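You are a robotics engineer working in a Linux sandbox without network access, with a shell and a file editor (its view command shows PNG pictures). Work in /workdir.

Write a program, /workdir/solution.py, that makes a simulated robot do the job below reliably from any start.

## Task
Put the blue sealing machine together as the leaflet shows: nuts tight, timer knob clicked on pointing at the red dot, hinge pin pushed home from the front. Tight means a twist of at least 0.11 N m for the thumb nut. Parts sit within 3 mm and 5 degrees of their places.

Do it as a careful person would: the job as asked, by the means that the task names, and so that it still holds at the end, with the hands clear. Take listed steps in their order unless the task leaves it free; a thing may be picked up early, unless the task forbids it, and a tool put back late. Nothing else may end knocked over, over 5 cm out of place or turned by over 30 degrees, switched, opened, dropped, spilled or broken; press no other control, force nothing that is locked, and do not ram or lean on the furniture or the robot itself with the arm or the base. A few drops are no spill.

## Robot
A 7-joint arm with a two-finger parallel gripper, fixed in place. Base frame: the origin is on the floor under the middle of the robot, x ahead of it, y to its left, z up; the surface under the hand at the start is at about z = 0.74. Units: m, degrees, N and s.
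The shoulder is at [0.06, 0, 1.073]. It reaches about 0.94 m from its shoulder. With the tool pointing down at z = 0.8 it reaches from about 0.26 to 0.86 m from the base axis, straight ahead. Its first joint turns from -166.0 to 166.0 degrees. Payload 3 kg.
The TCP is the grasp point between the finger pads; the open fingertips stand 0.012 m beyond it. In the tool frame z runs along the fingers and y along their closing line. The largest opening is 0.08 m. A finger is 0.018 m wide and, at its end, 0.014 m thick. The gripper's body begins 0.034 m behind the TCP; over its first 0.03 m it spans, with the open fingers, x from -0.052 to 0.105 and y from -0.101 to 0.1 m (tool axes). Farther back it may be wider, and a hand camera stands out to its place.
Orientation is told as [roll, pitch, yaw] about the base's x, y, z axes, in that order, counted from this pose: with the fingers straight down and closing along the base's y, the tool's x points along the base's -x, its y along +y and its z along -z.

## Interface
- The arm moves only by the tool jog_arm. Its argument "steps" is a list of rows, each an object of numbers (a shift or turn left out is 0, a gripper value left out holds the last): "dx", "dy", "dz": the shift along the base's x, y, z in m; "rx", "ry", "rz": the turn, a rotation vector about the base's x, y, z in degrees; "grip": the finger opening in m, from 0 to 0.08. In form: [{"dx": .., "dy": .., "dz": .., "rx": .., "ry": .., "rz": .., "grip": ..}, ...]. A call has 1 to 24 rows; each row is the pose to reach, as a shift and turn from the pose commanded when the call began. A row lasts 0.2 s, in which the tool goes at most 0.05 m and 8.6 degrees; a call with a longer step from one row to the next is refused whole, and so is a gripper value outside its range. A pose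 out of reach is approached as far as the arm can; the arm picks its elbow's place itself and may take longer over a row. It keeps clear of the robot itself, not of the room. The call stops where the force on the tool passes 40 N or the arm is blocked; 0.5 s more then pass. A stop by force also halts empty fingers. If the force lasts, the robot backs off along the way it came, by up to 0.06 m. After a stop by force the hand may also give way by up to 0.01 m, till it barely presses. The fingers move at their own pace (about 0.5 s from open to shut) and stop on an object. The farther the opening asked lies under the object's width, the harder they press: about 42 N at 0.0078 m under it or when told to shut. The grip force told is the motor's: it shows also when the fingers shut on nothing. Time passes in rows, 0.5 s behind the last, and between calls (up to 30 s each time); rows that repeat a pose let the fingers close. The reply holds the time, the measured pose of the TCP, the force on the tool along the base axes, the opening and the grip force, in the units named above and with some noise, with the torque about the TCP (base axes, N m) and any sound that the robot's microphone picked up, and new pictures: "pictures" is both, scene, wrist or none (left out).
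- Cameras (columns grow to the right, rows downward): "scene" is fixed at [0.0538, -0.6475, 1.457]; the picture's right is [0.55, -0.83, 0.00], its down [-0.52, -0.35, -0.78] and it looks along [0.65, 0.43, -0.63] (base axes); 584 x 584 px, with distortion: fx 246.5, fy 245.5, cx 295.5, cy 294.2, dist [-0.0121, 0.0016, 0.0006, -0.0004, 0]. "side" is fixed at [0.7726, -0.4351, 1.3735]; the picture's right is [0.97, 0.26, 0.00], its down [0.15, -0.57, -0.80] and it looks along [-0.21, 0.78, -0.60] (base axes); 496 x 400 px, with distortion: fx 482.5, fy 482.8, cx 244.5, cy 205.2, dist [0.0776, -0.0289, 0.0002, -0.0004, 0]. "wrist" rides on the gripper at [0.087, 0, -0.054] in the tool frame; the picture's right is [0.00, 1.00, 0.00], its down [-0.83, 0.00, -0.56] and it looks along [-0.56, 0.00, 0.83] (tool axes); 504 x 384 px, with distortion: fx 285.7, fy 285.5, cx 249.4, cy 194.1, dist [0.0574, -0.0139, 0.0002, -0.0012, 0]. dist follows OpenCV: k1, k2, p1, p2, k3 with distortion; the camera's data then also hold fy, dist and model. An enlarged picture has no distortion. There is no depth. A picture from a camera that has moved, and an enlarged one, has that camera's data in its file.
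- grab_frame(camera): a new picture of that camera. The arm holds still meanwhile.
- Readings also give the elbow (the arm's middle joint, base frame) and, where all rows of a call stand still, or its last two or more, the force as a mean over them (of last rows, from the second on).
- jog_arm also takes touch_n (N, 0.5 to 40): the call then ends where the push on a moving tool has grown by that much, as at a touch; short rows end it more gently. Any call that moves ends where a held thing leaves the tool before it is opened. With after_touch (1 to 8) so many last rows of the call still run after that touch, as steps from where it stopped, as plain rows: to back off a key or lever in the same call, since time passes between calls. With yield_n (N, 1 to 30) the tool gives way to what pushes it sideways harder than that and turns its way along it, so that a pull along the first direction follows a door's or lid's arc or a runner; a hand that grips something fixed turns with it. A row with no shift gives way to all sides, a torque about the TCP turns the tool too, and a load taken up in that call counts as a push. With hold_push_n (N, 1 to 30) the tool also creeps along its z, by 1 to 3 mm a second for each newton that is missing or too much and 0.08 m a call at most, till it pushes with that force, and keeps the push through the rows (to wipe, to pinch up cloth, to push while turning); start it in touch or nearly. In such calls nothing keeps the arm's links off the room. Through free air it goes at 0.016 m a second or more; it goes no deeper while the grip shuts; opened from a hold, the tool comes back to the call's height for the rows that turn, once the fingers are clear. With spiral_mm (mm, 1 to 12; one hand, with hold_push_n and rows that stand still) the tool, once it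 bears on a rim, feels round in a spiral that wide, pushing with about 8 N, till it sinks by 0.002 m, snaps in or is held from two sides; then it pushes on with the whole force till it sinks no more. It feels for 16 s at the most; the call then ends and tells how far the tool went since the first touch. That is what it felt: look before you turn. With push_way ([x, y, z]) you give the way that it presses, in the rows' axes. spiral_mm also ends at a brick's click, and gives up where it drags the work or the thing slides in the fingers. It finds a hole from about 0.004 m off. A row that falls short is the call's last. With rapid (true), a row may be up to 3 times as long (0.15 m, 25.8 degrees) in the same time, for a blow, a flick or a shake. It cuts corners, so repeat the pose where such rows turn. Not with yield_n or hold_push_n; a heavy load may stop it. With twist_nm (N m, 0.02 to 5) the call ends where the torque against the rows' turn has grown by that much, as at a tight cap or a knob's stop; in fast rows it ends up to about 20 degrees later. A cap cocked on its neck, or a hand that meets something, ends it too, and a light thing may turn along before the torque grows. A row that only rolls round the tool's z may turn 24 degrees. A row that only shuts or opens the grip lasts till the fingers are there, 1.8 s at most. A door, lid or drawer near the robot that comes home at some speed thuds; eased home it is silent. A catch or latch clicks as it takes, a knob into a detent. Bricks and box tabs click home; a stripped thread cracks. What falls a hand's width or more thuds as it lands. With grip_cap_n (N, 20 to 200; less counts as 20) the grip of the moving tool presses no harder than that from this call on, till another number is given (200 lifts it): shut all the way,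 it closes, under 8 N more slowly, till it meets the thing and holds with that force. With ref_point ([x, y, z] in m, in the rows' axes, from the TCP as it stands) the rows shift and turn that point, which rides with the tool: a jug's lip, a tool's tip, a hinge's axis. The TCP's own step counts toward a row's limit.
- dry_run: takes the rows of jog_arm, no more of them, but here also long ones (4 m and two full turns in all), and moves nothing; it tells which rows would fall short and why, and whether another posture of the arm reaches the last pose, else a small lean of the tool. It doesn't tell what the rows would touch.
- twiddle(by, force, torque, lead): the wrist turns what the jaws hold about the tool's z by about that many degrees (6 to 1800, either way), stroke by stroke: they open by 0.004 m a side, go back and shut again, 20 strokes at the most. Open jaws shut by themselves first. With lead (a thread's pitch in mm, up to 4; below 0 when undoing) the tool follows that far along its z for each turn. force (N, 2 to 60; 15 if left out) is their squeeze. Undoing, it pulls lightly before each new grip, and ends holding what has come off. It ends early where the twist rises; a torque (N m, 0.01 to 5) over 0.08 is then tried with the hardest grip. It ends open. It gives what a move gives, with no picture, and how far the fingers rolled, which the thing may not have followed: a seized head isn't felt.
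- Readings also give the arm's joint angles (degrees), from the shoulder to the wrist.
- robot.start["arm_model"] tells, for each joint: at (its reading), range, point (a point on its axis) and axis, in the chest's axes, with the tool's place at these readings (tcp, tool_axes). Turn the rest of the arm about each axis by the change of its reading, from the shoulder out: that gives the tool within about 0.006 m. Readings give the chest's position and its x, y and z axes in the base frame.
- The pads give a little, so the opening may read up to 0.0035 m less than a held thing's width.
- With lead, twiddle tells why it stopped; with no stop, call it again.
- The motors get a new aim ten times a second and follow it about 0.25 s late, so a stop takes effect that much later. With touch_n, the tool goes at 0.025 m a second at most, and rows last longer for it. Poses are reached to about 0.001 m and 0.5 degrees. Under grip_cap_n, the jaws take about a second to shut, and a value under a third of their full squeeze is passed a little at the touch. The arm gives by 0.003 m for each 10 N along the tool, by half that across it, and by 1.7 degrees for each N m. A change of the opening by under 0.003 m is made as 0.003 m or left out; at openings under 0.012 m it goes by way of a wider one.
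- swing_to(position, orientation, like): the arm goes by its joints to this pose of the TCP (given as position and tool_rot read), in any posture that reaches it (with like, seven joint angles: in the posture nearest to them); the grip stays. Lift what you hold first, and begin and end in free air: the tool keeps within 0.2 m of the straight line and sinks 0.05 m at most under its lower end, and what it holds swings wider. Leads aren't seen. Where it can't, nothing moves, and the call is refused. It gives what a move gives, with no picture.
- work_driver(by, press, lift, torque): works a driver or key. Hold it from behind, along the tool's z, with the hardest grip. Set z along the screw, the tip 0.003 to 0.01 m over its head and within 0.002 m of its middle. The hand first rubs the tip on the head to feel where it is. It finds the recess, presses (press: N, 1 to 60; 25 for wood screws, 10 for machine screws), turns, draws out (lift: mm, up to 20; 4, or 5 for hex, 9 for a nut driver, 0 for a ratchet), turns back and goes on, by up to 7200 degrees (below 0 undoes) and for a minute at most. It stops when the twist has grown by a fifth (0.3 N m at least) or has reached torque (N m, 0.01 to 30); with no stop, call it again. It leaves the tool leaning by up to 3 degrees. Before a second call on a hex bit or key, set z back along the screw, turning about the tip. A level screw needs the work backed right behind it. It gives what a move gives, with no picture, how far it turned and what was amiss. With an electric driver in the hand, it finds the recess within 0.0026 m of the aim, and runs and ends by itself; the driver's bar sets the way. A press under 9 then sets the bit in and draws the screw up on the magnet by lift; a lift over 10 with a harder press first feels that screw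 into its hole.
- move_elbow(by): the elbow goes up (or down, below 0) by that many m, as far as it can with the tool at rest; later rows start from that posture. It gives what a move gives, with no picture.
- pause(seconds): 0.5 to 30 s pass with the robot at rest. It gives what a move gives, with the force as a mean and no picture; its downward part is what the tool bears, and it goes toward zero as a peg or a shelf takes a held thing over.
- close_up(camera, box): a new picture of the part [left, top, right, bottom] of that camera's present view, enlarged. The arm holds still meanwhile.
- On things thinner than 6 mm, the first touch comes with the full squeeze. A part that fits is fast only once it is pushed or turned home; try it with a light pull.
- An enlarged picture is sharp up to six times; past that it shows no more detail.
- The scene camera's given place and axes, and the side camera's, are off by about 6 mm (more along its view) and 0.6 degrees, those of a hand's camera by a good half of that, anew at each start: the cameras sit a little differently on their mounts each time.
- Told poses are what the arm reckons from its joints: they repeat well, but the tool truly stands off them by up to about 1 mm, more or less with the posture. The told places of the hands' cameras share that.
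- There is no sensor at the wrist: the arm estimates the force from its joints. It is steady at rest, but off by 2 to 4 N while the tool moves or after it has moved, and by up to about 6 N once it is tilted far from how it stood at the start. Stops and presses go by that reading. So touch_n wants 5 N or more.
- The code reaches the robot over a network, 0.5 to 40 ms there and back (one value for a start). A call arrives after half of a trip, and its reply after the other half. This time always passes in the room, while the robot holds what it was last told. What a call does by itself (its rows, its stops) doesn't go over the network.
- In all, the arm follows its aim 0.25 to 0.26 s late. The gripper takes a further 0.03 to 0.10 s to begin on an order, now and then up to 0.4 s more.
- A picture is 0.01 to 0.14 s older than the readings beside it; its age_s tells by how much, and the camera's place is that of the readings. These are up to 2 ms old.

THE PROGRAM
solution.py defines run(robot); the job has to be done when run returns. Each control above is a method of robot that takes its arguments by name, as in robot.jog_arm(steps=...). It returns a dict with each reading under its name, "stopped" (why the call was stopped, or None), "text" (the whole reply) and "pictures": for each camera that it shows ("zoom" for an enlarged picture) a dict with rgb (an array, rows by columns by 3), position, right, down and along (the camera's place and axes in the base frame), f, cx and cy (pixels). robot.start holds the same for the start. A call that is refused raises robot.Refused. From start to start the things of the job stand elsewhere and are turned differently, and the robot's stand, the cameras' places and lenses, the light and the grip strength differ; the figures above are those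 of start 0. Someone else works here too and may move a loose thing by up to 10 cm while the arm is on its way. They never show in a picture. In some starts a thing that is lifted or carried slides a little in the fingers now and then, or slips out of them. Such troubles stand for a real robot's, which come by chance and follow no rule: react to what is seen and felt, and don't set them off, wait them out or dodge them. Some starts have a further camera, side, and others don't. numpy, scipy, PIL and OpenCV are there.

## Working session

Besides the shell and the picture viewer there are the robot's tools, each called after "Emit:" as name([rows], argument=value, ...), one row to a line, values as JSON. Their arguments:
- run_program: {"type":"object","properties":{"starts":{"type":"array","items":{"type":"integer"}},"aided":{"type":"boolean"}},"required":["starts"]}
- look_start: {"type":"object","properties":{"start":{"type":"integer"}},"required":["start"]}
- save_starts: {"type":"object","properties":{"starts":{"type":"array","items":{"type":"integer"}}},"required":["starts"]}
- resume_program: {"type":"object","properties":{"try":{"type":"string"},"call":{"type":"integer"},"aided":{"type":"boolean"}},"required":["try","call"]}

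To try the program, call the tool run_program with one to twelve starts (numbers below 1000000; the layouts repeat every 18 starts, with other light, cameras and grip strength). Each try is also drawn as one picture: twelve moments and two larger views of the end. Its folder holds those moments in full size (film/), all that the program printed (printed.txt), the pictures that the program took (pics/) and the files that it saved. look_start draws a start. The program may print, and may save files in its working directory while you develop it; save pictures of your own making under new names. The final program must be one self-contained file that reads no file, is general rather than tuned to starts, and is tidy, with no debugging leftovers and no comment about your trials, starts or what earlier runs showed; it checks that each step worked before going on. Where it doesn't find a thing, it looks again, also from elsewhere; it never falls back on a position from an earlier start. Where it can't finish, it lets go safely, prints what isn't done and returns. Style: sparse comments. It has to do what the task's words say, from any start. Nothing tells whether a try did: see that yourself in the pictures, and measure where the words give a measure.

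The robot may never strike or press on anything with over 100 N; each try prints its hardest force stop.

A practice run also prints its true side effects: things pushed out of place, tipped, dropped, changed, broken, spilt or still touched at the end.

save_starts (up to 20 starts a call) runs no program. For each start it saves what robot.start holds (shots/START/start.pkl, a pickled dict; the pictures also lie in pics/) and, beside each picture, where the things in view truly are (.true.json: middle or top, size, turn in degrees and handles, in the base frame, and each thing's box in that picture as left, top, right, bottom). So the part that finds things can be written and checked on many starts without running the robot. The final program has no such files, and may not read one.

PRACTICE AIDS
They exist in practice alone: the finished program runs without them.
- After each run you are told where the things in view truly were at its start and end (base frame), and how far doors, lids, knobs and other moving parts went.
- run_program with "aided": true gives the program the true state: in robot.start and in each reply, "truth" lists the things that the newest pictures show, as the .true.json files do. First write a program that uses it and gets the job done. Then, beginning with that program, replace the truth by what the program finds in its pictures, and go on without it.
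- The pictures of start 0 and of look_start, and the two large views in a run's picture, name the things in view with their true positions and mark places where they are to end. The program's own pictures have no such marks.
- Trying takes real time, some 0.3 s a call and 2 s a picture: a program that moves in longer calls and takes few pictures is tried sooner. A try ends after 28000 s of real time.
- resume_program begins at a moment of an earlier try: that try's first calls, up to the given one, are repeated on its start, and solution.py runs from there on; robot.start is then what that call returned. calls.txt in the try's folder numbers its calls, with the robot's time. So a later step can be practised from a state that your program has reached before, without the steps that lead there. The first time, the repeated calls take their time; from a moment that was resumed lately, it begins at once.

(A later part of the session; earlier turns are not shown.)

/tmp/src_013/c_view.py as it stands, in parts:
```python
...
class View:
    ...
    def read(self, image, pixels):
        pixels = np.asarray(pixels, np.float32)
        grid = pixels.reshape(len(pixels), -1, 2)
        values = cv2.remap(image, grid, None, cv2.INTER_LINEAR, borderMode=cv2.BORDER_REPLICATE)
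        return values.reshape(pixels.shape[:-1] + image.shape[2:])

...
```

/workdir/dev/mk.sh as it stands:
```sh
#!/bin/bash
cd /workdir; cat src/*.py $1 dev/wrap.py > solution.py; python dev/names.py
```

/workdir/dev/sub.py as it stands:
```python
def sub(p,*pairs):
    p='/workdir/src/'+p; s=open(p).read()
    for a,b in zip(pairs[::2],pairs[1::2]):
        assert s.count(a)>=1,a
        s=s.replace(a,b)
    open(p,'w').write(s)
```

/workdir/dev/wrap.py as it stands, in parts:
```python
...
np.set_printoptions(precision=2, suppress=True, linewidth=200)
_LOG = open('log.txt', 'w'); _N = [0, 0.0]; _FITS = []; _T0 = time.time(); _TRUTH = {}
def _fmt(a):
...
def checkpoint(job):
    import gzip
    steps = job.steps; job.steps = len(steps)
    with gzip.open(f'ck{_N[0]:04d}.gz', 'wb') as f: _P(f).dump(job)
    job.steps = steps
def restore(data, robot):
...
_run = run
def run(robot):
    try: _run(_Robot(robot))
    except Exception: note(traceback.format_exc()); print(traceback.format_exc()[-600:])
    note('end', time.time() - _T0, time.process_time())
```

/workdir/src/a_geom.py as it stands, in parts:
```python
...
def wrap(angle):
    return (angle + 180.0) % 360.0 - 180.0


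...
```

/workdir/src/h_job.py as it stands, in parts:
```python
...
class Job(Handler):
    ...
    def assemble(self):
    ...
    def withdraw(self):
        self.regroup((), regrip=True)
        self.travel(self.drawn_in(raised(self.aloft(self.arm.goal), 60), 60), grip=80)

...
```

```bash
cd /workdir; cat src/a_geom.py src/b_parts.py
```

```text
"""Assembles the blue sealing machine. Lengths are in mm and angles in degrees throughout."""
import re
from collections import namedtuple
from contextlib import suppress
from copy import copy
from functools import cached_property, lru_cache
from itertools import islice, product

import cv2
import numpy as np
from scipy.optimize import least_squares
from scipy.spatial.transform import Rotation

TIP = 10.6  # how far the fingertips stand beyond the grasp point
TABLE = 740.0


# ---------------------------------------------------------------- poses

def pose(x=0.0, y=0.0, z=0.0, yaw=0.0, pitch=0.0, roll=0.0):
    T = np.eye(4)
    T[:3, :3] = Rotation.from_euler("xyz", [roll, pitch, yaw], degrees=True).as_matrix()
    T[:3, 3] = x, y, z
    return T


def nudge(six):
    T = np.eye(4)
    T[:3, :3] = cv2.Rodrigues(np.radians(np.asarray(six[3:], float)))[0]
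    T[:3, 3] = six[:3]
    return T


def displaced(T, six):
    """T shifted along, and turned in place about, the outer frame's axes."""
    moved = nudge(six) @ T
    moved[:3, 3] = T[:3, 3] + six[:3]
    return moved


def inv(T):
    return np.linalg.inv(T)


def apply(T, points):
    return np.asarray(points, float) @ T[:3, :3].T + T[:3, 3]


def unit(v):
    v = np.asarray(v, float)
    return v / (np.linalg.norm(v, axis=-1, keepdims=True) + 1e-12)


def wrap(angle):
    return (angle + 180.0) % 360.0 - 180.0


def heading(v):
    return float(np.degrees(np.arctan2(v[1], v[0])))


def yaw_of(T):
    return heading([T[0, 0] + T[1, 1], T[1, 0] - T[0, 1]] if T[2, 2] > -0.7 else T[:, 0])


def tilt_of(T):
    return float(np.degrees(np.arccos(np.clip(T[2, 2], -1, 1))))


def turn_between(A, B):
    return Rotation.from_matrix(B[:3, :3] @ A[:3, :3].T).as_rotvec(degrees=True)


def gap(A, B):
    return float(np.linalg.norm(A[:3, 3] - B[:3, 3])), float(np.linalg.norm(turn_between(A, B)))


def rotation_of(T):
    return pose(*-T[:3, 3]) @ T


def untwisted(T, like):
    """T, turned about its own z to come nearest to another pose."""
    return T @ pose(yaw=yaw_of(inv(T) @ like))


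def roll_of(T):
    return heading([T[2, 2], T[2, 1]])


def raised(T, height):
    return pose(z=height) @ T


# ---------------------------------------------------------------- shapes

class Shape:
    """Edge samples to look for, and convex solids that hide them."""

    def __init__(self, step=2.5):
        self.step = step
        self.points, self.tangents, self.radii = np.zeros((0, 3)), np.zeros((0, 3)), np.zeros(0)
        self.solids = []

    def _add(self, points, tangents, radii):
        self.points = np.vstack([self.points, points])
        self.tangents = np.vstack([self.tangents, unit(np.broadcast_to(tangents, points.shape))])
        self.radii = np.r_[self.radii, np.broadcast_to(radii, len(points))]

    def line(self, a, b, radius=0.0, step=None):
        """A sharp edge or, with a radius, both outlines of a rod or rounded edge."""
        a, b = np.array(a, float), np.array(b, float)
        n = max(2, int(np.linalg.norm(b - a) / (step or self.step) + 0.437))
        points = a + np.outer((np.arange(n) + 0.5) / n, b - a)
        for r in (radius, -radius) if radius else (0.0,):
            self._add(points, b - a, r)
        return self

    def outline(self, x0, x1, y0, y1, z, radius=0.0):
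        r = radius
        corners = [(x0 + r, y0 + r), (x1 - r, y0 + r), (x1 - r, y1 - r), (x0 + r, y1 - r)]
        for a, b in zip(corners, corners[1:] + corners[:1]):
            length = np.abs(np.subtract(a, b)).max()
            self.line((*a, z - r), (*b, z - r), r, np.clip(length / 12, 1.0, self.step))
        return self

    def circle(self, centre, radius, axis=2, n=20, rounding=0.0):
        u, v = np.eye(3)[(axis + 1) % 3], np.eye(3)[(axis + 2) % 3]
        t = np.arange(n)[:, None] * 2 * np.pi / n
        self._add(centre + radius * (np.cos(t) * u + np.sin(t) * v), np.cos(t) * v - np.sin(t) * u, rounding)
        return self

    def block(self, x0, x1, y0, y1, z0, z1, radius=0.0):
        low = np.array([x0, min(y0, y1), z0]) + radius
        high = np.array([x1, max(y0, y1), z1]) - radius
        normals = np.vstack([np.eye(3), -np.eye(3)])
        if radius:
            t = np.arange(16) * np.pi / 8
            fan = np.c_[np.cos(t), np.sin(t), 0 * t]
            normals = np.vstack([np.roll(fan, k, axis=1) for k in range(3)])
        self.solids.append((normals, np.maximum(normals * low, normals * high).sum(1) + radius))
        return self

    def box(self, x0, x1, y0, y1, z0, z1, posts=False):
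        self.block(x0, x1, y0, y1, z0, z1).outline(x0, x1, y0, y1, z1)
        for x in (x0, x1) if posts else ():
            self.line((x, y0, z0), (x, y0, z1)).line((x, y1, z0), (x, y1, z1))
        return self

    def rod(self, start, length, radius, axis=2, step=1.2):
        w, u, v = (np.eye(3)[(axis + k) % 3] for k in range(3))
        t = np.arange(16)[:, None] * np.pi / 8
        normals = np.vstack([np.cos(t) * u + np.sin(t) * v, w, -w])
        self.solids.append((normals, normals @ start + np.r_[np.full(16, radius * 0.98), length, 0]))
        return self.line(start, start + w * length, radius, step)

    def button(self, x0, x1, radius, rounding):
        """The outline of a cylinder along x with rounded rims."""
        x0, x1, core = x0 + rounding, x1 - rounding, radius - rounding
        for x, side in product((x0, x1), (-1, 1)):
            self.circle((x, 0, 0), core, 0, 72, side * rounding)
        a, b = np.radians(np.mgrid[0:181:15, 0:360:15]).reshape(2, -1)
        normals = np.c_[np.cos(a), np.sin(a) * np.cos(b), np.sin(a) * np.sin(b)]
        self.solids.append((normals, core * np.sin(a) + np.maximum(x0 * np.cos(a), x1 * np.cos(a)) + rounding))
        return self.line((x0, 0, 0), (x1, 0, 0), radius, 0.8)

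    def hides(self, T, eye, points, margin):
        back = inv(T)
        eye, points = apply(back, eye), apply(back, points)
        hidden = np.zeros(len(points), bool)
        for normals, offsets in self.solids:
            room = offsets + margin - normals @ eye
            rate = (points - eye) @ normals.T
            t = room / np.where(np.abs(rate) < 1e-9, 1e-9, rate)
            enter = np.where(rate <= -1e-9, t, 0).max(1).clip(0, None)
            leave = np.where(rate > -1e-9, t, 1).min(1).clip(None, 1)
            hidden |= enter < leave
        return hidden


def finger_edges(opening):
    shape = Shape(0.7)
    for side in (-1, 1):
        inner, pad, back = (side * (opening / 2 + y) for y in (1, 9.5, 14.2))
        shape.line((-9.4, inner, -8.26), (-9.4, pad + side, -8.26)).line((-9.4, pad, -8), (-9.4, pad, 5))
        shape.line((-9.4, back, -8), (-9.4, back + 0.2 * side, 5))
    return shape


def skin(x0, x1, y0, y1, z0, z1, step, margin):
    """Points on a box, each with the room that it needs."""
    axes = [np.linspace(a, b, int(abs(b - a) / step) + 2) for a, b in ((x0, x1), (y0, y1))]
    return np.array([(x, y, z, margin) for x in axes[0] for y in axes[1] for z in (z0, z1)])


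@lru_cache
def hand_skin(opening):
    boxes = [skin(-22, 22, -102, 102, 34, 65, 12, 4), skin(-31, 31, -104, 104, 65, 100, 30, 4),
             skin(22, 52, -25, 25, 40, 100, 14, 4), skin(-116, -75, -14, 14, 46, 88, 14, 4),
             skin(-55, 55, -90, 55, 105, 260, 40, 4)]
    for side in (-1, 1):
        inner = side * opening / 2
        boxes += [skin(-9.6, 9.6, inner, inner + 14.3 * side, -TIP, 9, 3.5, 0.2),
                  skin(-11, 11, inner + 8 * side, inner + 26 * side, 11, 37, 7, 1)]
    return np.vstack(boxes)


def finger_shape(opening):
    shape = Shape()
    for side in (-1, 1):
        inner = side * opening / 2
        shape.block(-9.5, 9.5, inner, inner + side * 14, -12, 9)
        shape.block(-11, 11, inner + side * 8, inner + side * 21, 6, 20)
        shape.block(-12, 12, inner + side * 10, inner + side * 30, 18, 50)
    return shape


# ---------------------------------------------------------------- the parts

def along(x0, x1, ys, z, n):
    return np.array([(x, y, z) for x in np.linspace(x0, x1, n) for y in ys])


def ring(radius, z, n=8):
    t = np.arange(n) * 2 * np.pi / n
    return np.c_[radius * np.cos(t), radius * np.sin(t), np.full(n, float(z))]


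class Kind:
    """What a sort of thing looks like.

    seed is a colour, a point that shows it and a radius beyond which that colour mostly ends;
    probes are colours ("-" for any other) with points that show them; fold is the turn that
    changes nothing; grain is the search step in place and turn; lies are its resting poses, and
    rolls turn them into others that look much the same from above.
    """

    def __init__(self, name, shape, seed, probes, fold, grain, lies, rolls=()):
        self.name, self.shape, self.seed, self.probes = name, shape, seed, probes
        self.fold, self.grain, self.lies, self.rolls = fold, grain, lies, rolls
        self.middle = (shape.points.min(0) + shape.points.max(0)) / 2
        self.size = np.ptp(shape.points, axis=0).max()

    def rolled(self, T, angle):
        return T @ pose(*self.middle, roll=angle) @ pose(*-self.middle)


class Thing:
    def __init__(self, kind, T, merit=1.0):
        self.kind, self.pose, self.merit = kind, T, merit
        self.fitted = self.studied = False

    @property
    def middle(self):
        return apply(self.pose, self.kind.middle)

    @property
    def body(self):
        return self.kind.shape, self.pose


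BED, RAILS = 58.2, 12.0
STUDS = [(55, 25.5), (-55, -25.5), (-55, 25.5), (55, -25.5)]


def make_base():
    """Origin on the middle of the bed, x toward the knob, the front at -y."""
    s = Shape(4).block(-170.2, 129.8, -42.5, 42.5, -BED, -0.2, 4).outline(-170.2, 129.8, -42.5, 42.5, -0.2, 4)
    for k in (-1, 1):
        s.line((104 * k, -19.5, 0), (104 * k, 19.5, 0), step=2).line((-80, 37.7 * k, 0.35), (80, 37.7 * k, 0.35))
        s.rod((95 * k, 0, 1), 7, 2).circle((95 * k, 0, 13.9), 0.77, n=6)
        for j in (-1, 1):
            s.line((81 * k, 19.5 * j, 0), (104 * k, 19.5 * j, 0))
            s.line((80.25 * k, 20.4 * j, 0.35), (80.25 * k, 37.7 * j, 0.35), step=2)
        s.box(-161.8, -128.3, 14.7 * k, 20.55 * k, 0, 38.9, posts=True)
        s.circle((-145, 14.7 * k, 28), 3.7, 1, 12).circle((-145, 20.55 * k, 28), 3.7, 1, 12)
    for x, y in STUDS:
        s.rod((x, y, 2), 11, 2.52)
    s.box(-131.7, -128, -14.7, 14.7, 0, 17.25).box(-162.2, -154.8, -14.7, 14.7, 0, 17.25)
    s.circle((96.5, -29, 0), 2.2, n=14).rod((111, -29, 0), 6, 2.95).circle((111, -29, 10.3), 1.76, n=10)
    probes = [("blue", along(-120, 118, (-25, 0, 25), 0, 2)), ("blue", along(-163, -95, (-30, 0, 30), 0, 4)),
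              ("-blue", along(-74, 74, (-31, 0, 31), 0, 4)), ("dark", along(-72, 72, (-32, 32), 0, 2)),
              ("-blue", along(-150, 110, (-58, 58), 0, 5))]
    return Kind("base", s, ("dark", (0, -29, 0), None), probes, 360, (5, 3), [pose(z=BED)])


def strip(length, width, height, holes, bore):
    s = Shape(4).box(-length, length, -width, width, 0, height).outline(-length, length, -width, width, 0)
    return s.circle((holes, 0, height), bore).circle((-holes, 0, height), bore)


def make_bar():
    probes = [("pale", along(-86, 86, (0,), 5, 4)), ("pale", along(-100, 100, (-4.5, 4.5), 4, 9)),
              ("-pale", along(-90, 90, (-14, 14), 3, 6)), ("-pale", along(-111, 111, (0,), 3, 2))]
    return Kind("insulating bar", strip(103, 7, 5, 95, 2.6), ("pale", (0, 0, 5), 20), probes, 180, (3, 2),
                [pose()], (90,))


def make_wire():
    s = Shape(4).box(-103, -87.3, -5.9, 5.9, 0, 1.8).box(87.3, 103, -5.9, 5.9, 0, 1.8)
    s.box(-87.3, 87.3, -2.45, 2.45, 0, 1.2).circle((95, 0, 1.8), 2.7).circle((-95, 0, 1.8), 2.7)
    probes = [("grey", along(-89, 89, (0,), 1, 4)), ("grey", along(-80, 80, (0,), 1, 12)),
              ("grey", along(-95, 95, (-4.2, 4.2), 1.5, 2)), ("-grey", along(-75, 75, (-6,), 1, 8)),
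              ("-grey", along(-75, 75, (6,), 1, 8)), ("-grey", along(-109, 109, (0,), 1, 2))]
    return Kind("heating wire", s, ("grey", (0, 0, 1), 10), probes, 180, (2, 1), [pose()])


def make_cover():
    s = Shape(4).box(-80, 80, -9.15, 9.15, 0, 8.8)
    s.box(-80, 80, 9.15, 19.5, 0, 1.1).box(-80, 80, -19.5, -9.15, 0, 1.1)
    probes = [("tan", along(-72, 72, (0,), 8, 4)), ("tan", along(-75, 75, (-15, 0, 15), 2, 9)),
              ("-tan", along(-70, 70, (-26, 26), 1, 6)), ("-tan", along(-89, 89, (-12, 0, 12), 4, 2))]
    return Kind("wire cover", s, ("tan", (0, 0, 8), None), probes, 180, (4, 3), [pose()], (-20, 20))


def make_plate():
    probes = [("dark", along(-72, 72, (0,), 3, 4)), ("dark", along(-76, 76, (-8.5, 8.5), 3, 8)),
              ("-dark", along(-70, 70, (-18, 18), 2, 6)), ("-dark", along(-87, 87, (-6, 6), 2, 2))]
    return Kind("clamp plate", strip(80, 12, 3, 55, 3.2), ("dark", (0, 0, 3), 30), probes, 180, (3, 3),
                [pose()], (-28, 28))


def make_nut():
    s = Shape().rod((0, 0, 4), 11, 8.95).rod((0, 0, 0), 4, 6)
    s.circle((0, 0, 15), 8.95, n=36).circle((0, 0, 4), 8.95, n=36).circle((0, 0, 0), 6, n=24)
    s.circle((0, 0, 15), 2.8).circle((0, 0, 0), 2.8)
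    probes = [("brass", ring(6.3, 14)), ("brass", ring(6, 6)), ("-brass", ring(16, 8))]
    return Kind("thumb nut", s, ("brass", (5.5, 0, 13), 22), probes, 0, (1.5, 15),
                [pose(), pose(z=15, roll=180), pose(z=8.7, pitch=90)], (180,))


def make_knob():
    """The pointer runs along -x."""
    s = Shape(1).rod((0, 0, 0), 15, 9.49).circle((0, 0, 17), 7.9, n=24)
    s.circle((0, 0, 15), 9.49, n=36).circle((0, 0, 0), 9.49, n=36).circle((0, 0, 0), 3.3)
    probes = [("black", ring(6.5, 12)), ("black", ring(6, 5)), ("-black", ring(17, 9))]
    return Kind("timer knob", s, ("black", (0, 0, 4), 22), probes, 0, (1.5, 15),
                [pose(), pose(z=17, roll=180), pose(z=9.45, pitch=90)], (180,))


def make_lever():
    """Origin on the hinge axis, x toward the black grip."""
    s = Shape(4).box(-17, 17, -14, 14, -10.5, 10, posts=True).outline(-17, 17, -14, 14, -10.5)
    s.circle((0, -14, 0), 3.5, 1, 12).circle((0, 14, 0), 3.5, 1, 12).block(-10, 10, -10, 10, -20, -10)
    for x0, x1, y, z, r in (17, 235, 13.9, 10, 2.4), (235, 290, 14.4, 10.9, 3.4):
        s.block(x0, x1, -y, y, -z, z, r).outline(x0, x1, -y, y, z, r).outline(x0, x1, -y, y, 2 * r - z, r)
    probes = [("blue", along(0, 220, (0,), 8, 4)), ("dark", along(243, 283, (-6, 6), 8, 3)),
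              ("blue", along(-11, 228, (-9, 9), 8, 8)), ("-blue", along(0, 220, (-26, 26), 4, 6))]
    return Kind("pressing arm", s, ("blue", (136, 0, 8), 40), probes, 360, (4, 2), [pose(z=20)], (-90, -33, 33, 90, 180))


def make_pin():
    """Origin under the head, x toward the tip."""
    s = Shape().button(-14, 0, 8, 1).rod((0, 0, 0), 37, 3, 0, 0.7).circle((46, 0, 0), 0.9, 0, 8)
    probes = [("red", along(-12, -3, (-5, 0, 5), 3, 3)), ("-red", along(-22, 8, (-14, 14), 0, 3))]
    return Kind("hinge pin", s, ("red", (-7.5, 0, 3), 20), probes, 360, (2, 12), [pose(z=8, pitch=7.5)])


def make_holder(with_pin):
    """The pin's block, in the frame of the pin."""
    s = Shape(2).box(1.3, 31.3, -16, 16, -24, 14.4, posts=True).box(-13.9, 46.3, -25, 25, -27, -24.2)
    s.outline(-13.9, 46.3, -25, 25, -27)
    if with_pin:
        s.button(-14, 0, 8, 1).rod((31, 0, 0), 6, 3, 0)
    probes = [("red", along(-12, -6, (-3, 0, 3), 7.3, 2)), ("-red", along(6, 26, (-11, 0, 11), 15, 3)),
              ("-grey", along(6, 26, (-11, 0, 11), 15, 3)), ("grey", along(-10, 42, (-21, 21), -24, 4))]
    return Kind("pin block", s, ("red", (-9, 0, 5), 20), probes, 360, (2, 8), [pose(z=27)])


def make_leaflet():
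    """Origin on the middle of the lower edge, y pointing behind it."""
    top = np.array([0, 151, 265])
    s = Shape(8).line((-211, 0, 1), (211, 0, 1)).line(top - (211, 0, 0), top + (211, 0, 0))
    s.line((-211, 0, 1), top - (211, 0, 0)).line((211, 0, 1), top + (211, 0, 0))
    normals = np.vstack([np.eye(3), -np.eye(3), unit([0, -265, 151])])
    s.solids.append((normals, np.array([211, 190, 265, 211, 0, 0, 0.0])))
    probes = [("pale", along(-202, 202, (8, 14), 19, 2)), ("-grey", along(-224, 224, (0, 8), 10, 2)),
              ("-pale", along(-200, 200, (-14,), 0, 9)), ("pale", along(-200, 200, (143,), 251, 9)),
              ("pale", along(-200, 200, (60,), 105, 9))]
    return Kind("leaflet", s, ("pale", (0, 143, 251), None), probes, 360, (8, 3), [pose()])


BASE, BAR, WIRE, COVER, PLATE = make_base(), make_bar(), make_wire(), make_cover(), make_plate()
NUT, KNOB, LEVER, PIN = make_nut(), make_knob(), make_lever(), make_pin()
HOLDER, EMPTY_HOLDER, LEAFLET = make_holder(True), make_holder(False), make_leaflet()

# width between the pads; height of the fingertips on the part; how far above its seat it may be let go;
# holds as (cost, x on the part, yaw), of which those from MAKESHIFT up only serve to fetch a part nearer.
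Grip = namedtuple("Grip", "width depth drop holds")
MAKESHIFT = 20
AROUND = [(0, 0, yaw) for yaw in range(0, 360, 15)]
ANYWHERE = [(MAKESHIFT + abs(x) / 10, x, yaw) for x in (-69, -60, -22, 0, 22, 60, 69) for yaw in (0, 180)]
END_IN_VIEW = [(0, -22, 0), (0, 22, 180)] + ANYWHERE
CENTRED = [(0, -6, 0), (0, 6, 180), (3, -22, 0), (3, 22, 180)] + ANYWHERE
GRIPS = {
    BAR: Grip(14, -2.5, 6, END_IN_VIEW),
    WIRE: Grip(4.9, -3, 5.5, END_IN_VIEW),
    COVER: Grip(18.3, 2.2, 2, CENTRED),
    PLATE: Grip(24, -1.2, 11, CENTRED),
    NUT: Grip(17.6, 4, 5, AROUND),
    KNOB: Grip(18.9, 6, 1, [(0, 0, yaw) for yaw in np.arange(11.25, 360, 22.5)]),
    LEVER: Grip(27.8, -5, 1, [(0, 163, 180), (3, 97, 0)]
                + [(MAKESHIFT + abs(x - 137) / 8, x, yaw) for x in (100, 137, 175) for yaw in (0, 180)]),
    PIN: Grip(16, -6, 0, [(2, -11, 0), (0, -11, 180), (5, -13, 0), (3, -13, 180)]),
}
GRIPS[HOLDER] = GRIPS[PIN]
PIN_TRAVEL = 51
```

```bash
cd /workdir; cat src/e_arm.py src/f_bench.py; for s in 54 62 68 60 56 57; do echo $s $(ls runs/023_start$s | grep ck); done
```

```text
# ---------------------------------------------------------------- the arm

class Trouble(Exception):
    """A step did not go as planned; the caller looks again and retries."""


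class Bump(Trouble):
    """The arm ran into something."""


class Missing(Trouble):
    """A part can't be found anywhere."""


class Arm:
    """Moves the hand frame: origin between the pads, z up the fingers, camera on the -x side."""

    LENS = (-86.6, 0.0, 54.2)

    def __init__(self, robot):
        self.robot = robot
        self.camera, self.pads = Camera(), np.zeros(3)
        self.heard, self.bias = "", np.zeros(3)
        self.take(robot.start)
        lens = View(robot.start["pictures"]["wrist"], self.camera).told
        self.bias = lens[:3, 3] - apply(self.told, self.LENS)
        self.take(robot.start)
        self.from_lens = inv(lens) @ self.told
        self.resync()
        model = robot.start["arm_model"]
        joints = np.array(model["point"]) * 1000
        self.shoulder = joints[1] + np.array(robot.start["chest position"]) * 1000
        self.stretch = np.linalg.norm(joints[3] - joints[1]) + np.linalg.norm(joints[4] - joints[3])
        to_wrist = joints[4] - np.array(model["tcp"]) * 1000
        self.wrist_up = abs(to_wrist @ model["axis"][6])
        self.wrist_aside = np.linalg.norm(np.cross(to_wrist, model["axis"][6]))

    def take(self, reply):
        roll, pitch, yaw = reply["tool_rot"]
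        self.told = pose(*np.array(reply["position"]) * 1000 + self.bias, yaw, pitch, roll)
        self.opening = reply["grip_width"] * 1000
        self.force = np.array(reply["wrist_force"], float)
        self.heard += reply["text"] + "\n"
        self.reply = reply
        return reply

    def snapped(self):
        return bool(re.search(r"heard:.*(snap|click)", self.heard))

    def resync(self):
        self.aim, self.averaged = self.told.copy(), 0

    @property
    def hand(self):
        return self.told @ pose(*self.pads)

    @property
    def goal(self):
        return self.aim @ pose(*self.pads)

    def bearing(self, point):
        return heading(point[:2] - self.shoulder[:2])

    def twist(self, T):
        """The hand's yaw from its bearing, unwrapped over the range of the last joint."""
        return wrap(yaw_of(T) - self.bearing(T[:3, 3]) - 45) + 45

    def slack(self, T):
        """How much farther the arm could stretch at this pose."""
        back = apply(inv(T), self.shoulder) - [0, 0, self.wrist_up]
        return self.stretch - np.hypot(np.hypot(*back[:2]) - self.wrist_aside, back[2])

    def between(self, A, B, speed, rate=6.0):
        bearings = self.bearing(A[:3, 3]), self.bearing(B[:3, 3])
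        yaw = self.twist(B) - self.twist(A) + wrap(bearings[1] - bearings[0])
        leans = [turn_between(pose(yaw=yaw_of(T)), T) for T in (A, B)]
        turn = np.hypot(yaw, np.linalg.norm(leans[1] - leans[0]))
        rows = max(1, int(np.ceil(max(gap(A, B)[0] / (0.2 * speed), turn / rate))))
        path = []
        for s in np.arange(1, rows + 1) / rows:
            s -= 0.04 * np.sin(2 * np.pi * s)
            T = nudge([0, 0, 0, *(leans[0] + s * (leans[1] - leans[0]))]) @ pose(yaw=yaw_of(A) + s * yaw)
            T[:3, 3] = A[:3, 3] + s * (B[:3, 3] - A[:3, 3])
            path.append(T @ pose(*-self.pads))
        return path

    def path(self, targets, speed, rate=6.0):
        return [T for A, B in zip([self.goal, *targets], targets) for T in self.between(A, B, speed, rate)]

    def row(self, T):
        values = np.r_[(T[:3, 3] - self.aim[:3, 3]) / 1000, turn_between(self.aim, T)]
        return dict(zip(("dx", "dy", "dz", "rx", "ry", "rz"), map(float, values)))

    def jog(self, rows, **options):
        try:
            return self.take(self.robot.jog_arm(steps=rows, **options))["stopped"]
        except self.robot.Refused as refusal:
            raise Trouble(str(refusal)) from refusal

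    def move(self, *targets, speed=150.0, grip=None, touch=None, free=True, dwell=0, spin=False):
        """Goes through the targets at `speed` mm/s, setting the grip past the first of several.

        True if a touch of `touch` N ended the move.
        """
        path = self.path(targets, speed, 20.1 if spin else 6.0)
        path += path[-1:] * dwell
        grip_from = len(self.path(targets[:1], speed)) if len(targets) > 1 else 0
        options = {"touch_n": touch} if touch else {"rapid": True} if spin else {}
        while path:
            leg, path = path[:24], path[24:]
            rows = [self.row(T) for T in leg]
            if grip is not None and 0 <= grip_from < len(rows):
                rows[grip_from]["grip"] = min(grip / 1000, 0.08)
            grip_from -= len(rows)
            stopped = self.jog(rows, **options)
            if stopped and touch and "as was asked" in stopped:
                places = np.array([T[:3, 3] for T in [self.aim] + leg])
                line = np.linspace(places[:-1], places[1:], 30).reshape(-1, 3)
                nearest = np.linalg.norm(line - self.told[:3, 3], axis=1).argmin()
                self.aim = leg[nearest % len(leg)].copy()
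                self.aim[:3, 3] = line[nearest]
                self.averaged = min(self.averaged, 3)
                return True
            if stopped:
                self.resync()
                raise (Bump if re.search("limit|blocked", stopped) else Trouble)(stopped)
            self.aim = leg[-1]
        if free:
            # The commanded pose is never told: keep the record of it on the mean of the readings.
            self.averaged = 1 if gap(self.aim, self.told)[0] > 2.5 else min(self.averaged + 1, 8)
            shift = (self.told[:3, 3] - self.aim[:3, 3]) / self.averaged
            self.aim = displaced(self.aim, [*shift, *turn_between(self.aim, self.told) / self.averaged])
        return False

    def settle(self, target):
        """Goes to a nearby pose and trims what friction leaves of the error."""
        self.move(target, speed=25, dwell=1)
        for _ in range(2):
            error = target[:3, 3] - self.hand[:3, 3]
            if np.linalg.norm(error) > 0.45:
                self.move(pose(*0.7 * error) @ self.goal, free=False, dwell=1)

    def feel_down(self):
        """Bears lightly on a rim and circles until the held part sinks in."""
        self.jog([{"dz": 0.0}] * 3, hold_push_n=6, spiral_mm=3, push_way=[0, 0, -1])
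        note('feel',self.reply['stopped'],self.force)
        self.resync()

    def sweep(self, poses, shut, opening):
        self.grip(shut)
        self.move(*poses, spin=True, free=False)
        self.grip(opening)

    def grip(self, opening):
        """Sets the opening, easing upward if the fingertips catch on what is under them."""
        for _ in range(3):
            stopped = self.jog([{"grip": float(np.clip(opening / 1000, 0, 0.08))}])
            if stopped:
                self.resync()
            if not stopped or "limit" not in stopped:
                return
            self.move(raised(self.goal, 0.3), free=False)

    def look(self):
        picture = self.robot.grab_frame(camera="wrist")["pictures"]["wrist"]
        return View(picture, self.camera, self.from_lens @ pose(*self.pads), self.opening)

    def zoom(self, view, point, size):
        """An enlarged picture, `size` mm wide, round a point of the present view."""
        frame = np.array([view.width, view.height])
        half = view.focal[0] * size / 2 / max(apply(inv(view.pose), point)[2], 20)
        half = np.clip(half / view.width, 1 / 12, 0.45) * frame
        middle = np.clip(view.project(point), half, frame - half)
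        box = [int(round(v)) for v in np.r_[middle - half, middle + half]]
        picture = self.robot.close_up(camera="wrist", box=box)["pictures"]["zoom"]
        return View(picture, self.camera, self.from_lens @ pose(*self.pads), self.opening)


# ---------------------------------------------------------------- the work place

class Bench:
    """Keeps track of where things are, and takes the hand safely among them."""

    CARRY = 135.0
    CLUTTER = 32.0

    def __init__(self, robot):
        self.arm = Arm(robot)
        self.table = TABLE
        self.things, self.base = [], None
        self.walls, self.caution = [], 0.0
        self.held, self.in_hand = None, None
        self.cells = np.dstack(np.meshgrid(*[np.arange(-1100, 1100, 5.0)] * 2))
        self.bare = np.zeros(self.cells.shape[:2], np.uint8)

    def all_of(self, kind):
        return [thing for thing in self.things if thing.kind is kind]

    def bodies(self, *but):
        held = [] if self.held in (None, *but) else [(self.held.kind.shape, self.arm.hand @ self.in_hand)]
        return held + [thing.body for thing in self.things if thing not in (self.held, *but)]

    def note_bare_table(self, view):
        warm, yellow, light = np.moveaxis(hues(view.rgb) - np.float32(view.camera.wood), 2, 0)
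        rough = cv2.morphologyEx(light, cv2.MORPH_GRADIENT, np.ones((3, 3))) > 0.3
        wood = (np.abs(cv2.blur(warm, (3, 3))) + np.abs(cv2.blur(yellow, (3, 3))) < 0.17) & ~rough & view.clear
        points = np.dstack([self.cells, np.full(self.bare.shape, self.table)])
        pixels = view.project(points)
        bare = pick_pixels(wood, pixels) & view.inside(pixels) & (np.linalg.norm(points - view.pose[:3, 3], axis=2) < 700)
        self.bare |= cv2.erode(cv2.medianBlur(np.uint8(bare), 3), np.ones((5, 5)))

    def is_bare(self, points):
        return pick_pixels(self.bare, (points[..., :2] - self.cells[0, 0]) / 5) > 0

    def walls_in(self, views):
        """Straight borders of the table that face the robot, each as an outward normal and an offset."""
        points = np.c_[self.cells.reshape(-1, 2), np.full(self.bare.size, self.table)]
        votes = np.zeros(len(points))
        for view in views:
            seen = np.linalg.norm(points - view.pose[:3, 3], axis=1) < 900
            seen[seen] = view.shows(points[seen], self.bodies(), 4)
            votes[seen] += tint(view, "grey", points[seen]) - 0.4
        points, grey = points[votes != 0, :2] - self.arm.shoulder[:2], votes[votes != 0] > 0
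        walls = []
        while len(walls) < 3:
            lines = []
            for normal in ring(1, 0, 720)[:, :2]:
                distance = (points @ normal).clip(0, 1499).astype(int)
                beyond = [np.bincount(distance[side], minlength=1500)[::-1].cumsum()[::-1] for side in (grey, ~grey)]
                merit = (beyond[0][:-80] - beyond[0][80:] - 3 * beyond[1][:-80])[250:]
                lines.append((merit.max(), normal, 250 + merit.argmax()))
            merit, normal, distance = max(lines, key=lambda line: line[0])
            note('wall',merit,normal,distance+normal@self.arm.shoulder[:2])
            if merit < 450:
                break
            walls.append((normal, distance + normal @ self.arm.shoulder[:2]))
            points, grey = (a[points @ normal < distance - 5] for a in (points, grey))
        return walls

    def room(self, T, cloud, but=()):
        """The least clearance of a cloud of points, carried at T, from the walls, the table and all on it."""
        points, bulky = apply(T, cloud[:, :3]), cloud[:, 3] > 3
        need = cloud[:, 3] + self.caution * bulky
        least = (points[:, 2] - self.table - self.CLUTTER * (bulky & ~self.is_bare(points)) - need).min()
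        for normal, offset in self.walls:
            least = min(least, (offset - points[:, :2] @ normal - need).min())
        for thing in self.things:
            near = np.linalg.norm(points - thing.middle, axis=1) < 0.7 * thing.kind.size + 30
            if thing in (self.held, *but) or not near.any():
                continue
            local = apply(inv(thing.pose), points[near])
            for normals, offsets in thing.kind.shape.solids:
                upper = normals @ thing.pose[2, :3] > -0.3
                least = min(least, ((local @ normals[upper].T - offsets[upper]).max(1) - need[near]).min())
        return least

    def within_reach(self, T, slack=8):
        return self.arm.slack(T) > slack and -100 < self.arm.twist(T) < 190 and self.radius(T) > 260

    def radius(self, T):
        return float(np.linalg.norm(T[:2, 3] - self.arm.shoulder[:2]))

    def drawn_in(self, T, by):
        return pose(*(by * unit(self.arm.shoulder[:2] - T[:2, 3]))) @ T

    def cloud(self):
        cloud = hand_skin(round(self.arm.opening))
        if self.held is None:
            return cloud
        points = apply(self.in_hand, self.held.kind.shape.points[::3])
        return np.vstack([cloud, np.c_[points, np.full(len(points), 3.0)]])

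    def aloft(self, T):
        """The pose above T, drawn in if need be, in which the hand clears everything but the leaflet."""
        lowest = apply(T, self.cloud()[:, :3])[:, 2].min()
        T = raised(T, max(0.0, self.table + self.CARRY - 15 - lowest))
        while self.arm.slack(T) < 6:
            T = self.drawn_in(T, 2)
        return T

    def travel(self, T, grip=None):
        """Rises, goes over to T round the leaflet and comes down to it."""
        arm, cloud = self.arm, self.cloud()
        up, over = self.aloft(arm.goal), self.aloft(T)
        for inward in (0, 50, 100, 170, 250):
            way = [up] + [self.drawn_in(P, min(inward, self.radius(P) - 330)) for P in (up, over) if inward] + [over]
            poses = [P for A, B in zip(way, way[1:]) for P in arm.between(A, B, 100)]
            if min(self.room(P, cloud) for P in poses) > min(3, self.room(up, cloud), self.room(over, cloud)) - 2:
                break
        way = [B for A, B in zip(way, way[1:] + [T]) if max(gap(A, B)) > 0.01]
        arm.move(up, *way or [T], speed=170, grip=grip, dwell=1)

    # ------------------------------------------------------------ looking

    def freed(self, T):
        while self.radius(T) > 300 and (self.arm.slack(T) < 15 or self.room(T, hand_skin(80)) < 5):
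            T = self.drawn_in(T, 8)
        return T

    def lookout(self, bearing, pitch=10, radius=540):
        T = pose(*self.arm.shoulder[:2], self.table + 340, bearing) @ pose(radius, pitch=pitch)
        self.travel(self.freed(T), grip=None if self.held else 80)
        return self.arm.look()

    def viewpoint(self, point, height, yaw):
        """A free pose near the one that shows a point from this height, the camera facing along yaw."""
        T = pose(point[0], point[1], point[2] + height, yaw) @ pose(87 - 0.5 * (height + 54))
        T[2, 3] = max(T[2, 3], self.table + self.CARRY)
        return self.freed(T)

    def sighted(self, views, kind, levels, least, radius=420):
        things = []
        for view in views:
            eye = view.pose
            ahead = eye[:3, 3] + eye[:3, 2] * min((self.table - eye[2, 3]) / eye[2, 2], 560)
            others = self.bodies(*self.all_of(kind))
            things += detect(view, kind, [raised(kind.lies[0], self.table + level) for level in levels], ahead, radius, others, 7)
        return [thing for thing in distinct(things) if thing.merit > least]

    def blue_bearing(self):
        view = View(self.arm.robot.start["pictures"]["scene"], Camera())
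        points = np.c_[self.cells.reshape(-1, 2), np.full(self.bare.size, self.table + 40)]
        points = points[(np.abs(np.hypot(*points[:, :2].T) - 650) < 300) & (points[:, 0] > 0)]
        points = points[tint(view, "blue", points) > 0.8]
        return float(np.median([self.arm.bearing(p) for p in points])) if len(points) > 30 else 0.0

    def find_base(self):
        first = self.blue_bearing()
        for turn in (0, -15, 15, -35, 35, -55, 55):
            view = self.lookout(np.clip(first + turn, -100, 100))
            self.arm.camera.wood = wood_of([view])
            found = self.sighted([view], BASE, [0], 0.36)
            if found:
                return found[0]
            self.walls += self.walls_in([view])
        raise Trouble("the base is nowhere to be seen")

    def calibrate(self, distant):
        """Learns how the camera sits on the hand from the base, seen from several sides, and the fingers."""
        arm, base, camera, views = self.arm, self.base, self.arm.camera, []
        for twist, height in ((170, 150), (85, 110), (-80, 150), (0, 100)):
            self.travel(self.viewpoint(base.middle, height, arm.bearing(base.middle) + twist))
            views.append(arm.look())
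        fits = [(view, *locate([view], BASE, base.pose, [6, 6, 4, 0.6, 0.6, 0.8])) for view in views + distant]
        marks = [(view, *view.edges_of(BASE.shape, T)[:2]) for view, T, share in fits if share > 0.6]
        if len(marks) < 3:
            raise Trouble("the base can't be measured")
        views += [arm.zoom(views[-1], apply(arm.hand, [-9, side * (arm.opening / 2 + 7), 0]), 45) for side in (-1, 1)]
        of_fingers, edges = [copy(view) for view in views], finger_edges(arm.opening)
        for view in of_fingers:
            view.fingers = []
        first = pose(*base.pose[:2, 3], self.table + BED, yaw_of(base.pose))
        sigma = np.array([4, 4, 7, 0.5, 0.5, 0.5, 10, 10, 1.5, 0.08, 0.08, 2, 0.7, 0.7, 0.7])

        def sights(x, fingers=True):
            camera.mount, base.pose = x[:6], first @ nudge(x[6:12])
            return ([(view, *base.body, ()) for view, _, _ in marks]
                    + [(view, edges, view.hand @ pose(*x[12:]), ()) for view in of_fingers if fingers])

        def misses(x):
            sights(x, False)
            return np.concatenate([x / sigma] + [(view.project(apply(base.pose, local)) - pixels).ravel() / 4
                                                 for view, local, pixels in marks])

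        x, share, _ = adjust(sights, sigma, (2.2, 2.0, 1.5, 1.0, 0.6, 0.5), least_squares(misses, 0 * sigma).x)
        sights(x)
        camera.doubt, arm.pads, self.table = 1.5, arm.pads + x[12:], base.pose[2, 3] - BED
        note('calib',camera.mount,arm.pads,share,[round(f[2],2) for f in fits],base.pose)

    def survey(self):
        self.things = []
        self.base = self.find_base()
        self.things.append(self.base)
        bearing = self.arm.bearing(self.base.middle)
        for turn in (0, 20, -20):
            ahead = self.lookout(bearing + turn, -28, 470)
            self.things += self.sighted([ahead], LEAFLET, [0], 0.3, 330)[:1]
            if self.all_of(LEAFLET):
                break
        views = [self.lookout(bearing + turn) for turn in (-25, 0, 25)]
        self.arm.camera.wood = wood_of(views)
        self.calibrate(views)
        for leaflet in self.all_of(LEAFLET):
            leaflet.pose = locate([ahead], LEAFLET, leaflet.pose, [8, 8, 2, 0.1, 0.1, 1.5], self.bodies(leaflet))[0]
        self.walls = self.walls_in(views + [ahead])
        for view in views:
            self.note_bare_table(view)
        for kind, level, number in ((LEVER, 0, 1), (HOLDER, 0, 1), (PLATE, RAILS, 2), (BAR, RAILS, 1),
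                                    (COVER, RAILS, 1), (WIRE, RAILS, 1), (NUT, 0, 4), (KNOB, 0, 1)):
            self.things += self.sighted(views, kind, [level], 0.35)[:number]
54 ck0022.gz ck0032.gz ck0064.gz ck0074.gz ck0110.gz ck0128.gz ck0160.gz ck0170.gz ck0206.gz ck0216.gz ck0250.gz ck0261.gz ck0295.gz ck0306.gz ck0340.gz ck0351.gz ck0385.gz ck0396.gz ck0431.gz ck0434.gz ck0445.gz ck0492.gz ck0502.gz ck0517.gz ck0558.gz ck0634.gz ck0664.gz ck0682.gz ck0707.gz
62 ck0022.gz ck0032.gz ck0070.gz ck0080.gz ck0114.gz ck0124.gz ck0156.gz ck0166.gz ck0198.gz ck0208.gz ck0240.gz ck0251.gz ck0283.gz ck0294.gz ck0326.gz ck0337.gz ck0425.gz ck0513.gz ck0541.gz ck0697.gz ck0727.gz ck0833.gz
68 ck0022.gz ck0032.gz ck0064.gz ck0074.gz ck0112.gz ck0122.gz ck0154.gz ck0164.gz ck0198.gz ck0208.gz ck0242.gz ck0253.gz ck0285.gz ck0296.gz ck0311.gz ck0345.gz ck0356.gz ck0389.gz ck0400.gz ck0432.gz ck0435.gz ck0456.gz ck0497.gz ck0533.gz ck0552.gz ck0571.gz ck0588.gz ck0607.gz
60 ck0022.gz ck0032.gz ck0065.gz ck0075.gz ck0108.gz ck0118.gz ck0153.gz ck0163.gz ck0198.gz ck0208.gz ck0243.gz ck0254.gz ck0286.gz ck0297.gz ck0329.gz ck0340.gz ck0376.gz ck0387.gz ck0419.gz ck0422.gz ck0472.gz ck0662.gz ck0739.gz ck0750.gz ck0761.gz ck0768.gz ck0837.gz
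56 ck0022.gz ck0032.gz ck0064.gz ck0074.gz ck0108.gz ck0118.gz ck0152.gz ck0162.gz ck0194.gz ck0204.gz ck0220.gz ck0236.gz ck0246.gz ck0256.gz ck0266.gz ck0276.gz
57 ck0026.gz ck0036.gz ck0064.gz ck0098.gz ck0108.gz ck0138.gz ck0143.gz ck0161.gz ck0195.gz ck0205.gz ck0239.gz ck0249.gz ck0279.gz ck0299.gz ck0308.gz ck0317.gz ck0326.gz ck0335.gz
```

```bash
cd /workdir; cat > dev/resm.sh <<'E'
#!/bin/bash
# resm.sh RUN:CALL:NSTEPS ... [extra.py]: one build that goes on from whichever checkpoint matches the arm's time
cd /workdir; python - "$@" <<'P' > /tmp/res.py
import base64,sys
items=[a.split(':') for a in sys.argv[1:] if ':' in a]
print('_CK=',[(int(c),int(n),base64.b64encode(open(f'runs/{r}/ck{int(c):04d}.gz','rb').read())) for r,c,n in items])
print('''def run(robot):
    import base64
    js=[(c,n,restore(base64.b64decode(d), robot)) for c,n,d in _CK]
    c,n,j=min(js,key=lambda x: np.linalg.norm(np.subtract(x[2].arm.reply['position'],robot.start['position']))+1e-6*abs(x[2].arm.reply['t']-robot.start['t']))
    _N[0]=c; _SKIP[0]=max(0,len(j.steps)-n); j.steps=j.steps[:n]; j.assemble(); j.withdraw()''')
for a in sys.argv[1:]:
    if ':' not in a: print(open(a).read())
P
dev/mk.sh /tmp/res.py
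E
chmod +x dev/resm.sh
python - <<'E'
exec(open('dev/sub.py').read())
s=open('dev/wrap.py').read()
s=s.replace("_TRUTH = {}","_TRUTH = {}; _SKIP = [0]").replace("job.steps = len(steps)\n","job.steps = len(steps) + _SKIP[0]\n")
open('dev/wrap.py','w').write(s)
E
dev/resm.sh 023_start54:517:1 023_start62:337:1 023_start68:456:1 023_start60:472:1 023_start56:236:1 023_start57:299:1; cat dev/lg.sh dev/tl.py | head -40
```

```text
#!/bin/bash
grep '^\[' /workdir/runs/$1_start$2/log.txt | grep -v '\]    \|STEP\|press <\|lined' | cut -c1-${3:-150}
# tl.py RUN start name from to : log interleaved with the truth of a part
import sys,pickle,numpy as np,re
d=f'/workdir/runs/{sys.argv[1]}_start{sys.argv[2]}'; name=sys.argv[3]; a,b=int(sys.argv[4]),int(sys.argv[5]); pat=sys.argv[6] if len(sys.argv)>6 else r'\]    |STEP|lined|press <'
L=[(int(l[1:].split()[0]),l.rstrip()[:150]) for l in open(d+'/log.txt') if l.startswith('[')]
i=L[0][0] if 'b64decode' in open(d+'/solution.py').read() else 0
L=[l for l in L if not re.search(pat,l[1])]
f=open(d+'/replies.pkl','rb'); pickle.load(f); seen=set()
try:
    while True:
        n,k,r=pickle.load(f); i+=1
        if not r['pictures']: continue
        T=r.get('truth') or []; T=T if isinstance(T,list) else T['things']
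        for t in T:
            if name in t['name']:
                key=(*np.round(np.array(t['centre'])*1000).astype(int).tolist(),round(t['yaw']),round(t.get('tilt',0)))
                if key not in seen: seen.add(key); L.append((i-.5,f'   TRUE@{i} {key}'))
except EOFError: pass
for c,l in sorted(L,key=lambda l:l[0]):
    if a<=c<=b: print(re.sub(r' t\d+\]',']',l))
```

Emit:
resume_program(try="023_start62", call=337, aided=true)

```text
start 62: the program ran to its end; ended at 3075 s after 1460 calls; force stops 0; side effects: none; picture: runs/024_start62/film.png
truly, at the start (base frame, m): sealer base middle [0.8, 0.281, 0.788], turned -97.0 degrees; insulating bar middle [0.609, 0.618, 0.754], turned 4.0 degrees; heating wire middle [0.615, 0.527, 0.753], turned 4.0 degrees; wire cover middle [0.612, 0.572, 0.756], turned 4.0 degrees; clamp plate middle [0.606, 0.661, 0.753], turned 4.0 degrees; clamp plate middle [0.618, 0.486, 0.753], turned 4.0 degrees; pressing arm middle [0.637, 0.286, 0.755], turned -70.0 degrees; hinge pin middle [0.564, 0.074, 0.767], turned -101.0 degrees; thumb nut middle [0.665, 0.098, 0.747], turned 92.0 degrees; thumb nut middle [0.682, -0.025, 0.747], turned 137.0 degrees; thumb nut middle [0.723, 0.075, 0.747], turned 102.0 degrees; thumb nut middle [0.626, 0.105, 0.747], turned 103.0 degrees; timer knob middle [0.822, 0.041, 0.748], turned -9.0 degrees; pin block middle [0.565, 0.073, 0.761], turned -101.0 degrees; tartlet insert middle [0.575, -0.116, 0.751], turned -91.0 degrees; short divider middle [0.65, -0.116, 0.759], turned -90.0 degrees
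truly, at the end (base frame, m): sealer base middle [0.8, 0.281, 0.788], turned -97.0 degrees; insulating bar middle [0.798, 0.261, 0.8], turned 83.0 degrees; heating wire middle [0.798, 0.262, 0.804], turned 83.0 degrees; wire cover middle [0.798, 0.262, 0.802], turned 83.0 degrees; clamp plate middle [0.772, 0.263, 0.801], turned 83.0 degrees; clamp plate middle [0.823, 0.258, 0.801], turned 83.0 degrees; pressing arm middle [0.637, 0.286, 0.755], turned -70.0 degrees; hinge pin middle [0.564, 0.074, 0.767], turned -101.0 degrees; thumb nut middle [0.778, 0.319, 0.815], turned 100.0 degrees; thumb nut middle [0.651, 0.034, 0.748], turned -177.0 degrees; thumb nut middle [0.723, 0.075, 0.747], turned 102.0 degrees; thumb nut middle [0.816, 0.204, 0.815], turned 104.0 degrees; timer knob middle [0.822, 0.041, 0.748], turned -9.0 degrees; pin block middle [0.565, 0.073, 0.761], turned -101.0 degrees; short divider middle [0.648, -0.116, 0.759], turned -90.0 degrees; short divider middle [0.69, -0.116, 0.759], turned -90.0 degrees
  _N[0]=c; _SKIP[0]=max(0,len(j.steps)-n); j.steps=j.steps[:n]; j.assemble(); j.withdraw()
                                                                  ~~~~~~~~~~^^
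  File "solution.py", line 1606, in assemble
    fit(kind, seats)
    ~~~^^^^^^^^^^^^^
  File "solution.py", line 1762, in screw_on
    self.start_nut(seats)
    ~~~~~~~~~~~~~~^^^^^^^
  File "solution.py", line 1728, in start_nut
    seat = self.fetch(NUT, seats)
  File "solution.py", line 1573, in fetch
    raise Trouble(f"no hold on the {kind.name} suits its seat")
<run_path>.Trouble: no hold on the thumb nut suits its seat
```

Emit:
resume_program(try="023_start68", call=456, aided=true)

```text
start 68: the program ran to its end; ended at 643 s after 77 calls; force stops 0; side effects: none; picture: runs/025_start68/film.png
truly, at the start (base frame, m): sealer base middle [0.778, 0.097, 0.788], turned -102.0 degrees; insulating bar middle [0.756, 0.436, 0.754], turned -1.0 degrees; heating wire middle [0.754, 0.345, 0.753], turned -1.0 degrees; wire cover middle [0.755, 0.39, 0.756], turned -1.0 degrees; clamp plate middle [0.757, 0.479, 0.753], turned -1.0 degrees; clamp plate middle [0.753, 0.304, 0.753], turned -1.0 degrees; pressing arm middle [0.603, 0.093, 0.755], turned -66.0 degrees; hinge pin middle [0.68, -0.217, 0.767], turned -88.0 degrees; thumb nut middle [0.625, -0.098, 0.747], turned 63.0 degrees; thumb nut middle [0.572, -0.129, 0.747], turned 108.0 degrees; thumb nut middle [0.682, -0.144, 0.747], turned 105.0 degrees; thumb nut middle [0.724, -0.114, 0.747], turned 126.0 degrees; timer knob middle [0.813, -0.094, 0.748], turned -65.0 degrees
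truly, at the end (base frame, m): sealer base middle [0.778, 0.097, 0.788], turned -102.0 degrees; insulating bar middle [0.774, 0.077, 0.8], turned 78.0 degrees; heating wire middle [0.773, 0.077, 0.804], turned 79.0 degrees; wire cover middle [0.774, 0.077, 0.802], turned 78.0 degrees; clamp plate middle [0.748, 0.082, 0.801], turned 78.0 degrees; clamp plate middle [0.798, 0.072, 0.801], turned 78.0 degrees; pressing arm middle [0.603, 0.093, 0.755], turned -66.0 degrees; hinge pin middle [0.68, -0.217, 0.767], turned -88.0 degrees; thumb nut middle [0.76, 0.136, 0.815], turned 65.0 degrees; thumb nut middle [0.788, 0.018, 0.815], turned 129.0 degrees; thumb nut middle [0.81, 0.126, 0.815], turned 79.0 degrees; thumb nut middle [0.738, 0.028, 0.815], turned 86.0 degrees; timer knob middle [0.723, -0.026, 0.807], turned -101.0 degrees; pin block middle [0.68, -0.218, 0.761], turned -88.0 degrees; sealer leaflet middle [0.968, 0.092, 0.873], turned -90.0 degrees; short divider middle [0.65, -0.316, 0.759], turned -90.0 degrees
```

Emit:
resume_program(try="023_start56", call=236, aided=true)

```text
start 56: the program ran to its end; ended at 382 s after 65 calls; force stops 0; side effects: none; picture: runs/026_start56/film.png
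truly, at the start (base frame, m): sealer base middle [0.446, 0.659, 0.788], turned -48.0 degrees; insulating bar middle [0.132, 0.749, 0.754], turned 48.0 degrees; heating wire middle [0.2, 0.688, 0.753], turned 48.0 degrees; wire cover middle [0.167, 0.718, 0.756], turned 48.0 degrees; clamp plate middle [0.101, 0.778, 0.753], turned 48.0 degrees; clamp plate middle [0.23, 0.661, 0.753], turned 48.0 degrees; pressing arm middle [0.295, 0.504, 0.755], turned -165.0 degrees; hinge pin middle [0.508, 0.438, 0.767], turned -66.0 degrees; thumb nut middle [0.425, 0.448, 0.747], turned 140.0 degrees; thumb nut middle [0.571, 0.372, 0.747], turned 155.0 degrees; thumb nut middle [0.667, 0.583, 0.747], turned 104.0 degrees; thumb nut middle [0.621, 0.597, 0.747], turned -119.0 degrees; timer knob middle [0.67, 0.511, 0.748], turned 34.0 degrees; tartlet insert middle [0.63, 0.254, 0.751], turned -46.0 degrees; short divider middle [0.683, 0.307, 0.759], turned -45.0 degrees; pin block middle [0.508, 0.438, 0.761], turned -66.0 degrees
truly, at the end (base frame, m): sealer base middle [0.446, 0.659, 0.788], turned -48.0 degrees; insulating bar middle [0.459, 0.645, 0.8], turned 132.0 degrees; heating wire middle [0.459, 0.645, 0.804], turned 132.0 degrees; wire cover middle [0.459, 0.645, 0.802], turned 132.0 degrees; clamp plate middle [0.44, 0.627, 0.801], turned 132.0 degrees; clamp plate middle [0.478, 0.661, 0.801], turned 132.0 degrees; pressing arm middle [0.295, 0.504, 0.755], turned -165.0 degrees; hinge pin middle [0.508, 0.438, 0.767], turned -66.0 degrees; thumb nut middle [0.425, 0.448, 0.747], turned 140.0 degrees; thumb nut middle [0.571, 0.372, 0.747], turned 155.0 degrees; thumb nut middle [0.667, 0.583, 0.747], turned 104.0 degrees; thumb nut middle [0.621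, 0.597, 0.747], turned -119.0 degrees; timer knob middle [0.67, 0.511, 0.748], turned 34.0 degrees; pin block middle [0.508, 0.438, 0.761], turned -66.0 degrees; sealer leaflet middle [0.545, 0.875, 0.873], turned -53.0 degrees; parts rest middle [0.167, 0.719, 0.746], turned -42.0 degrees
```

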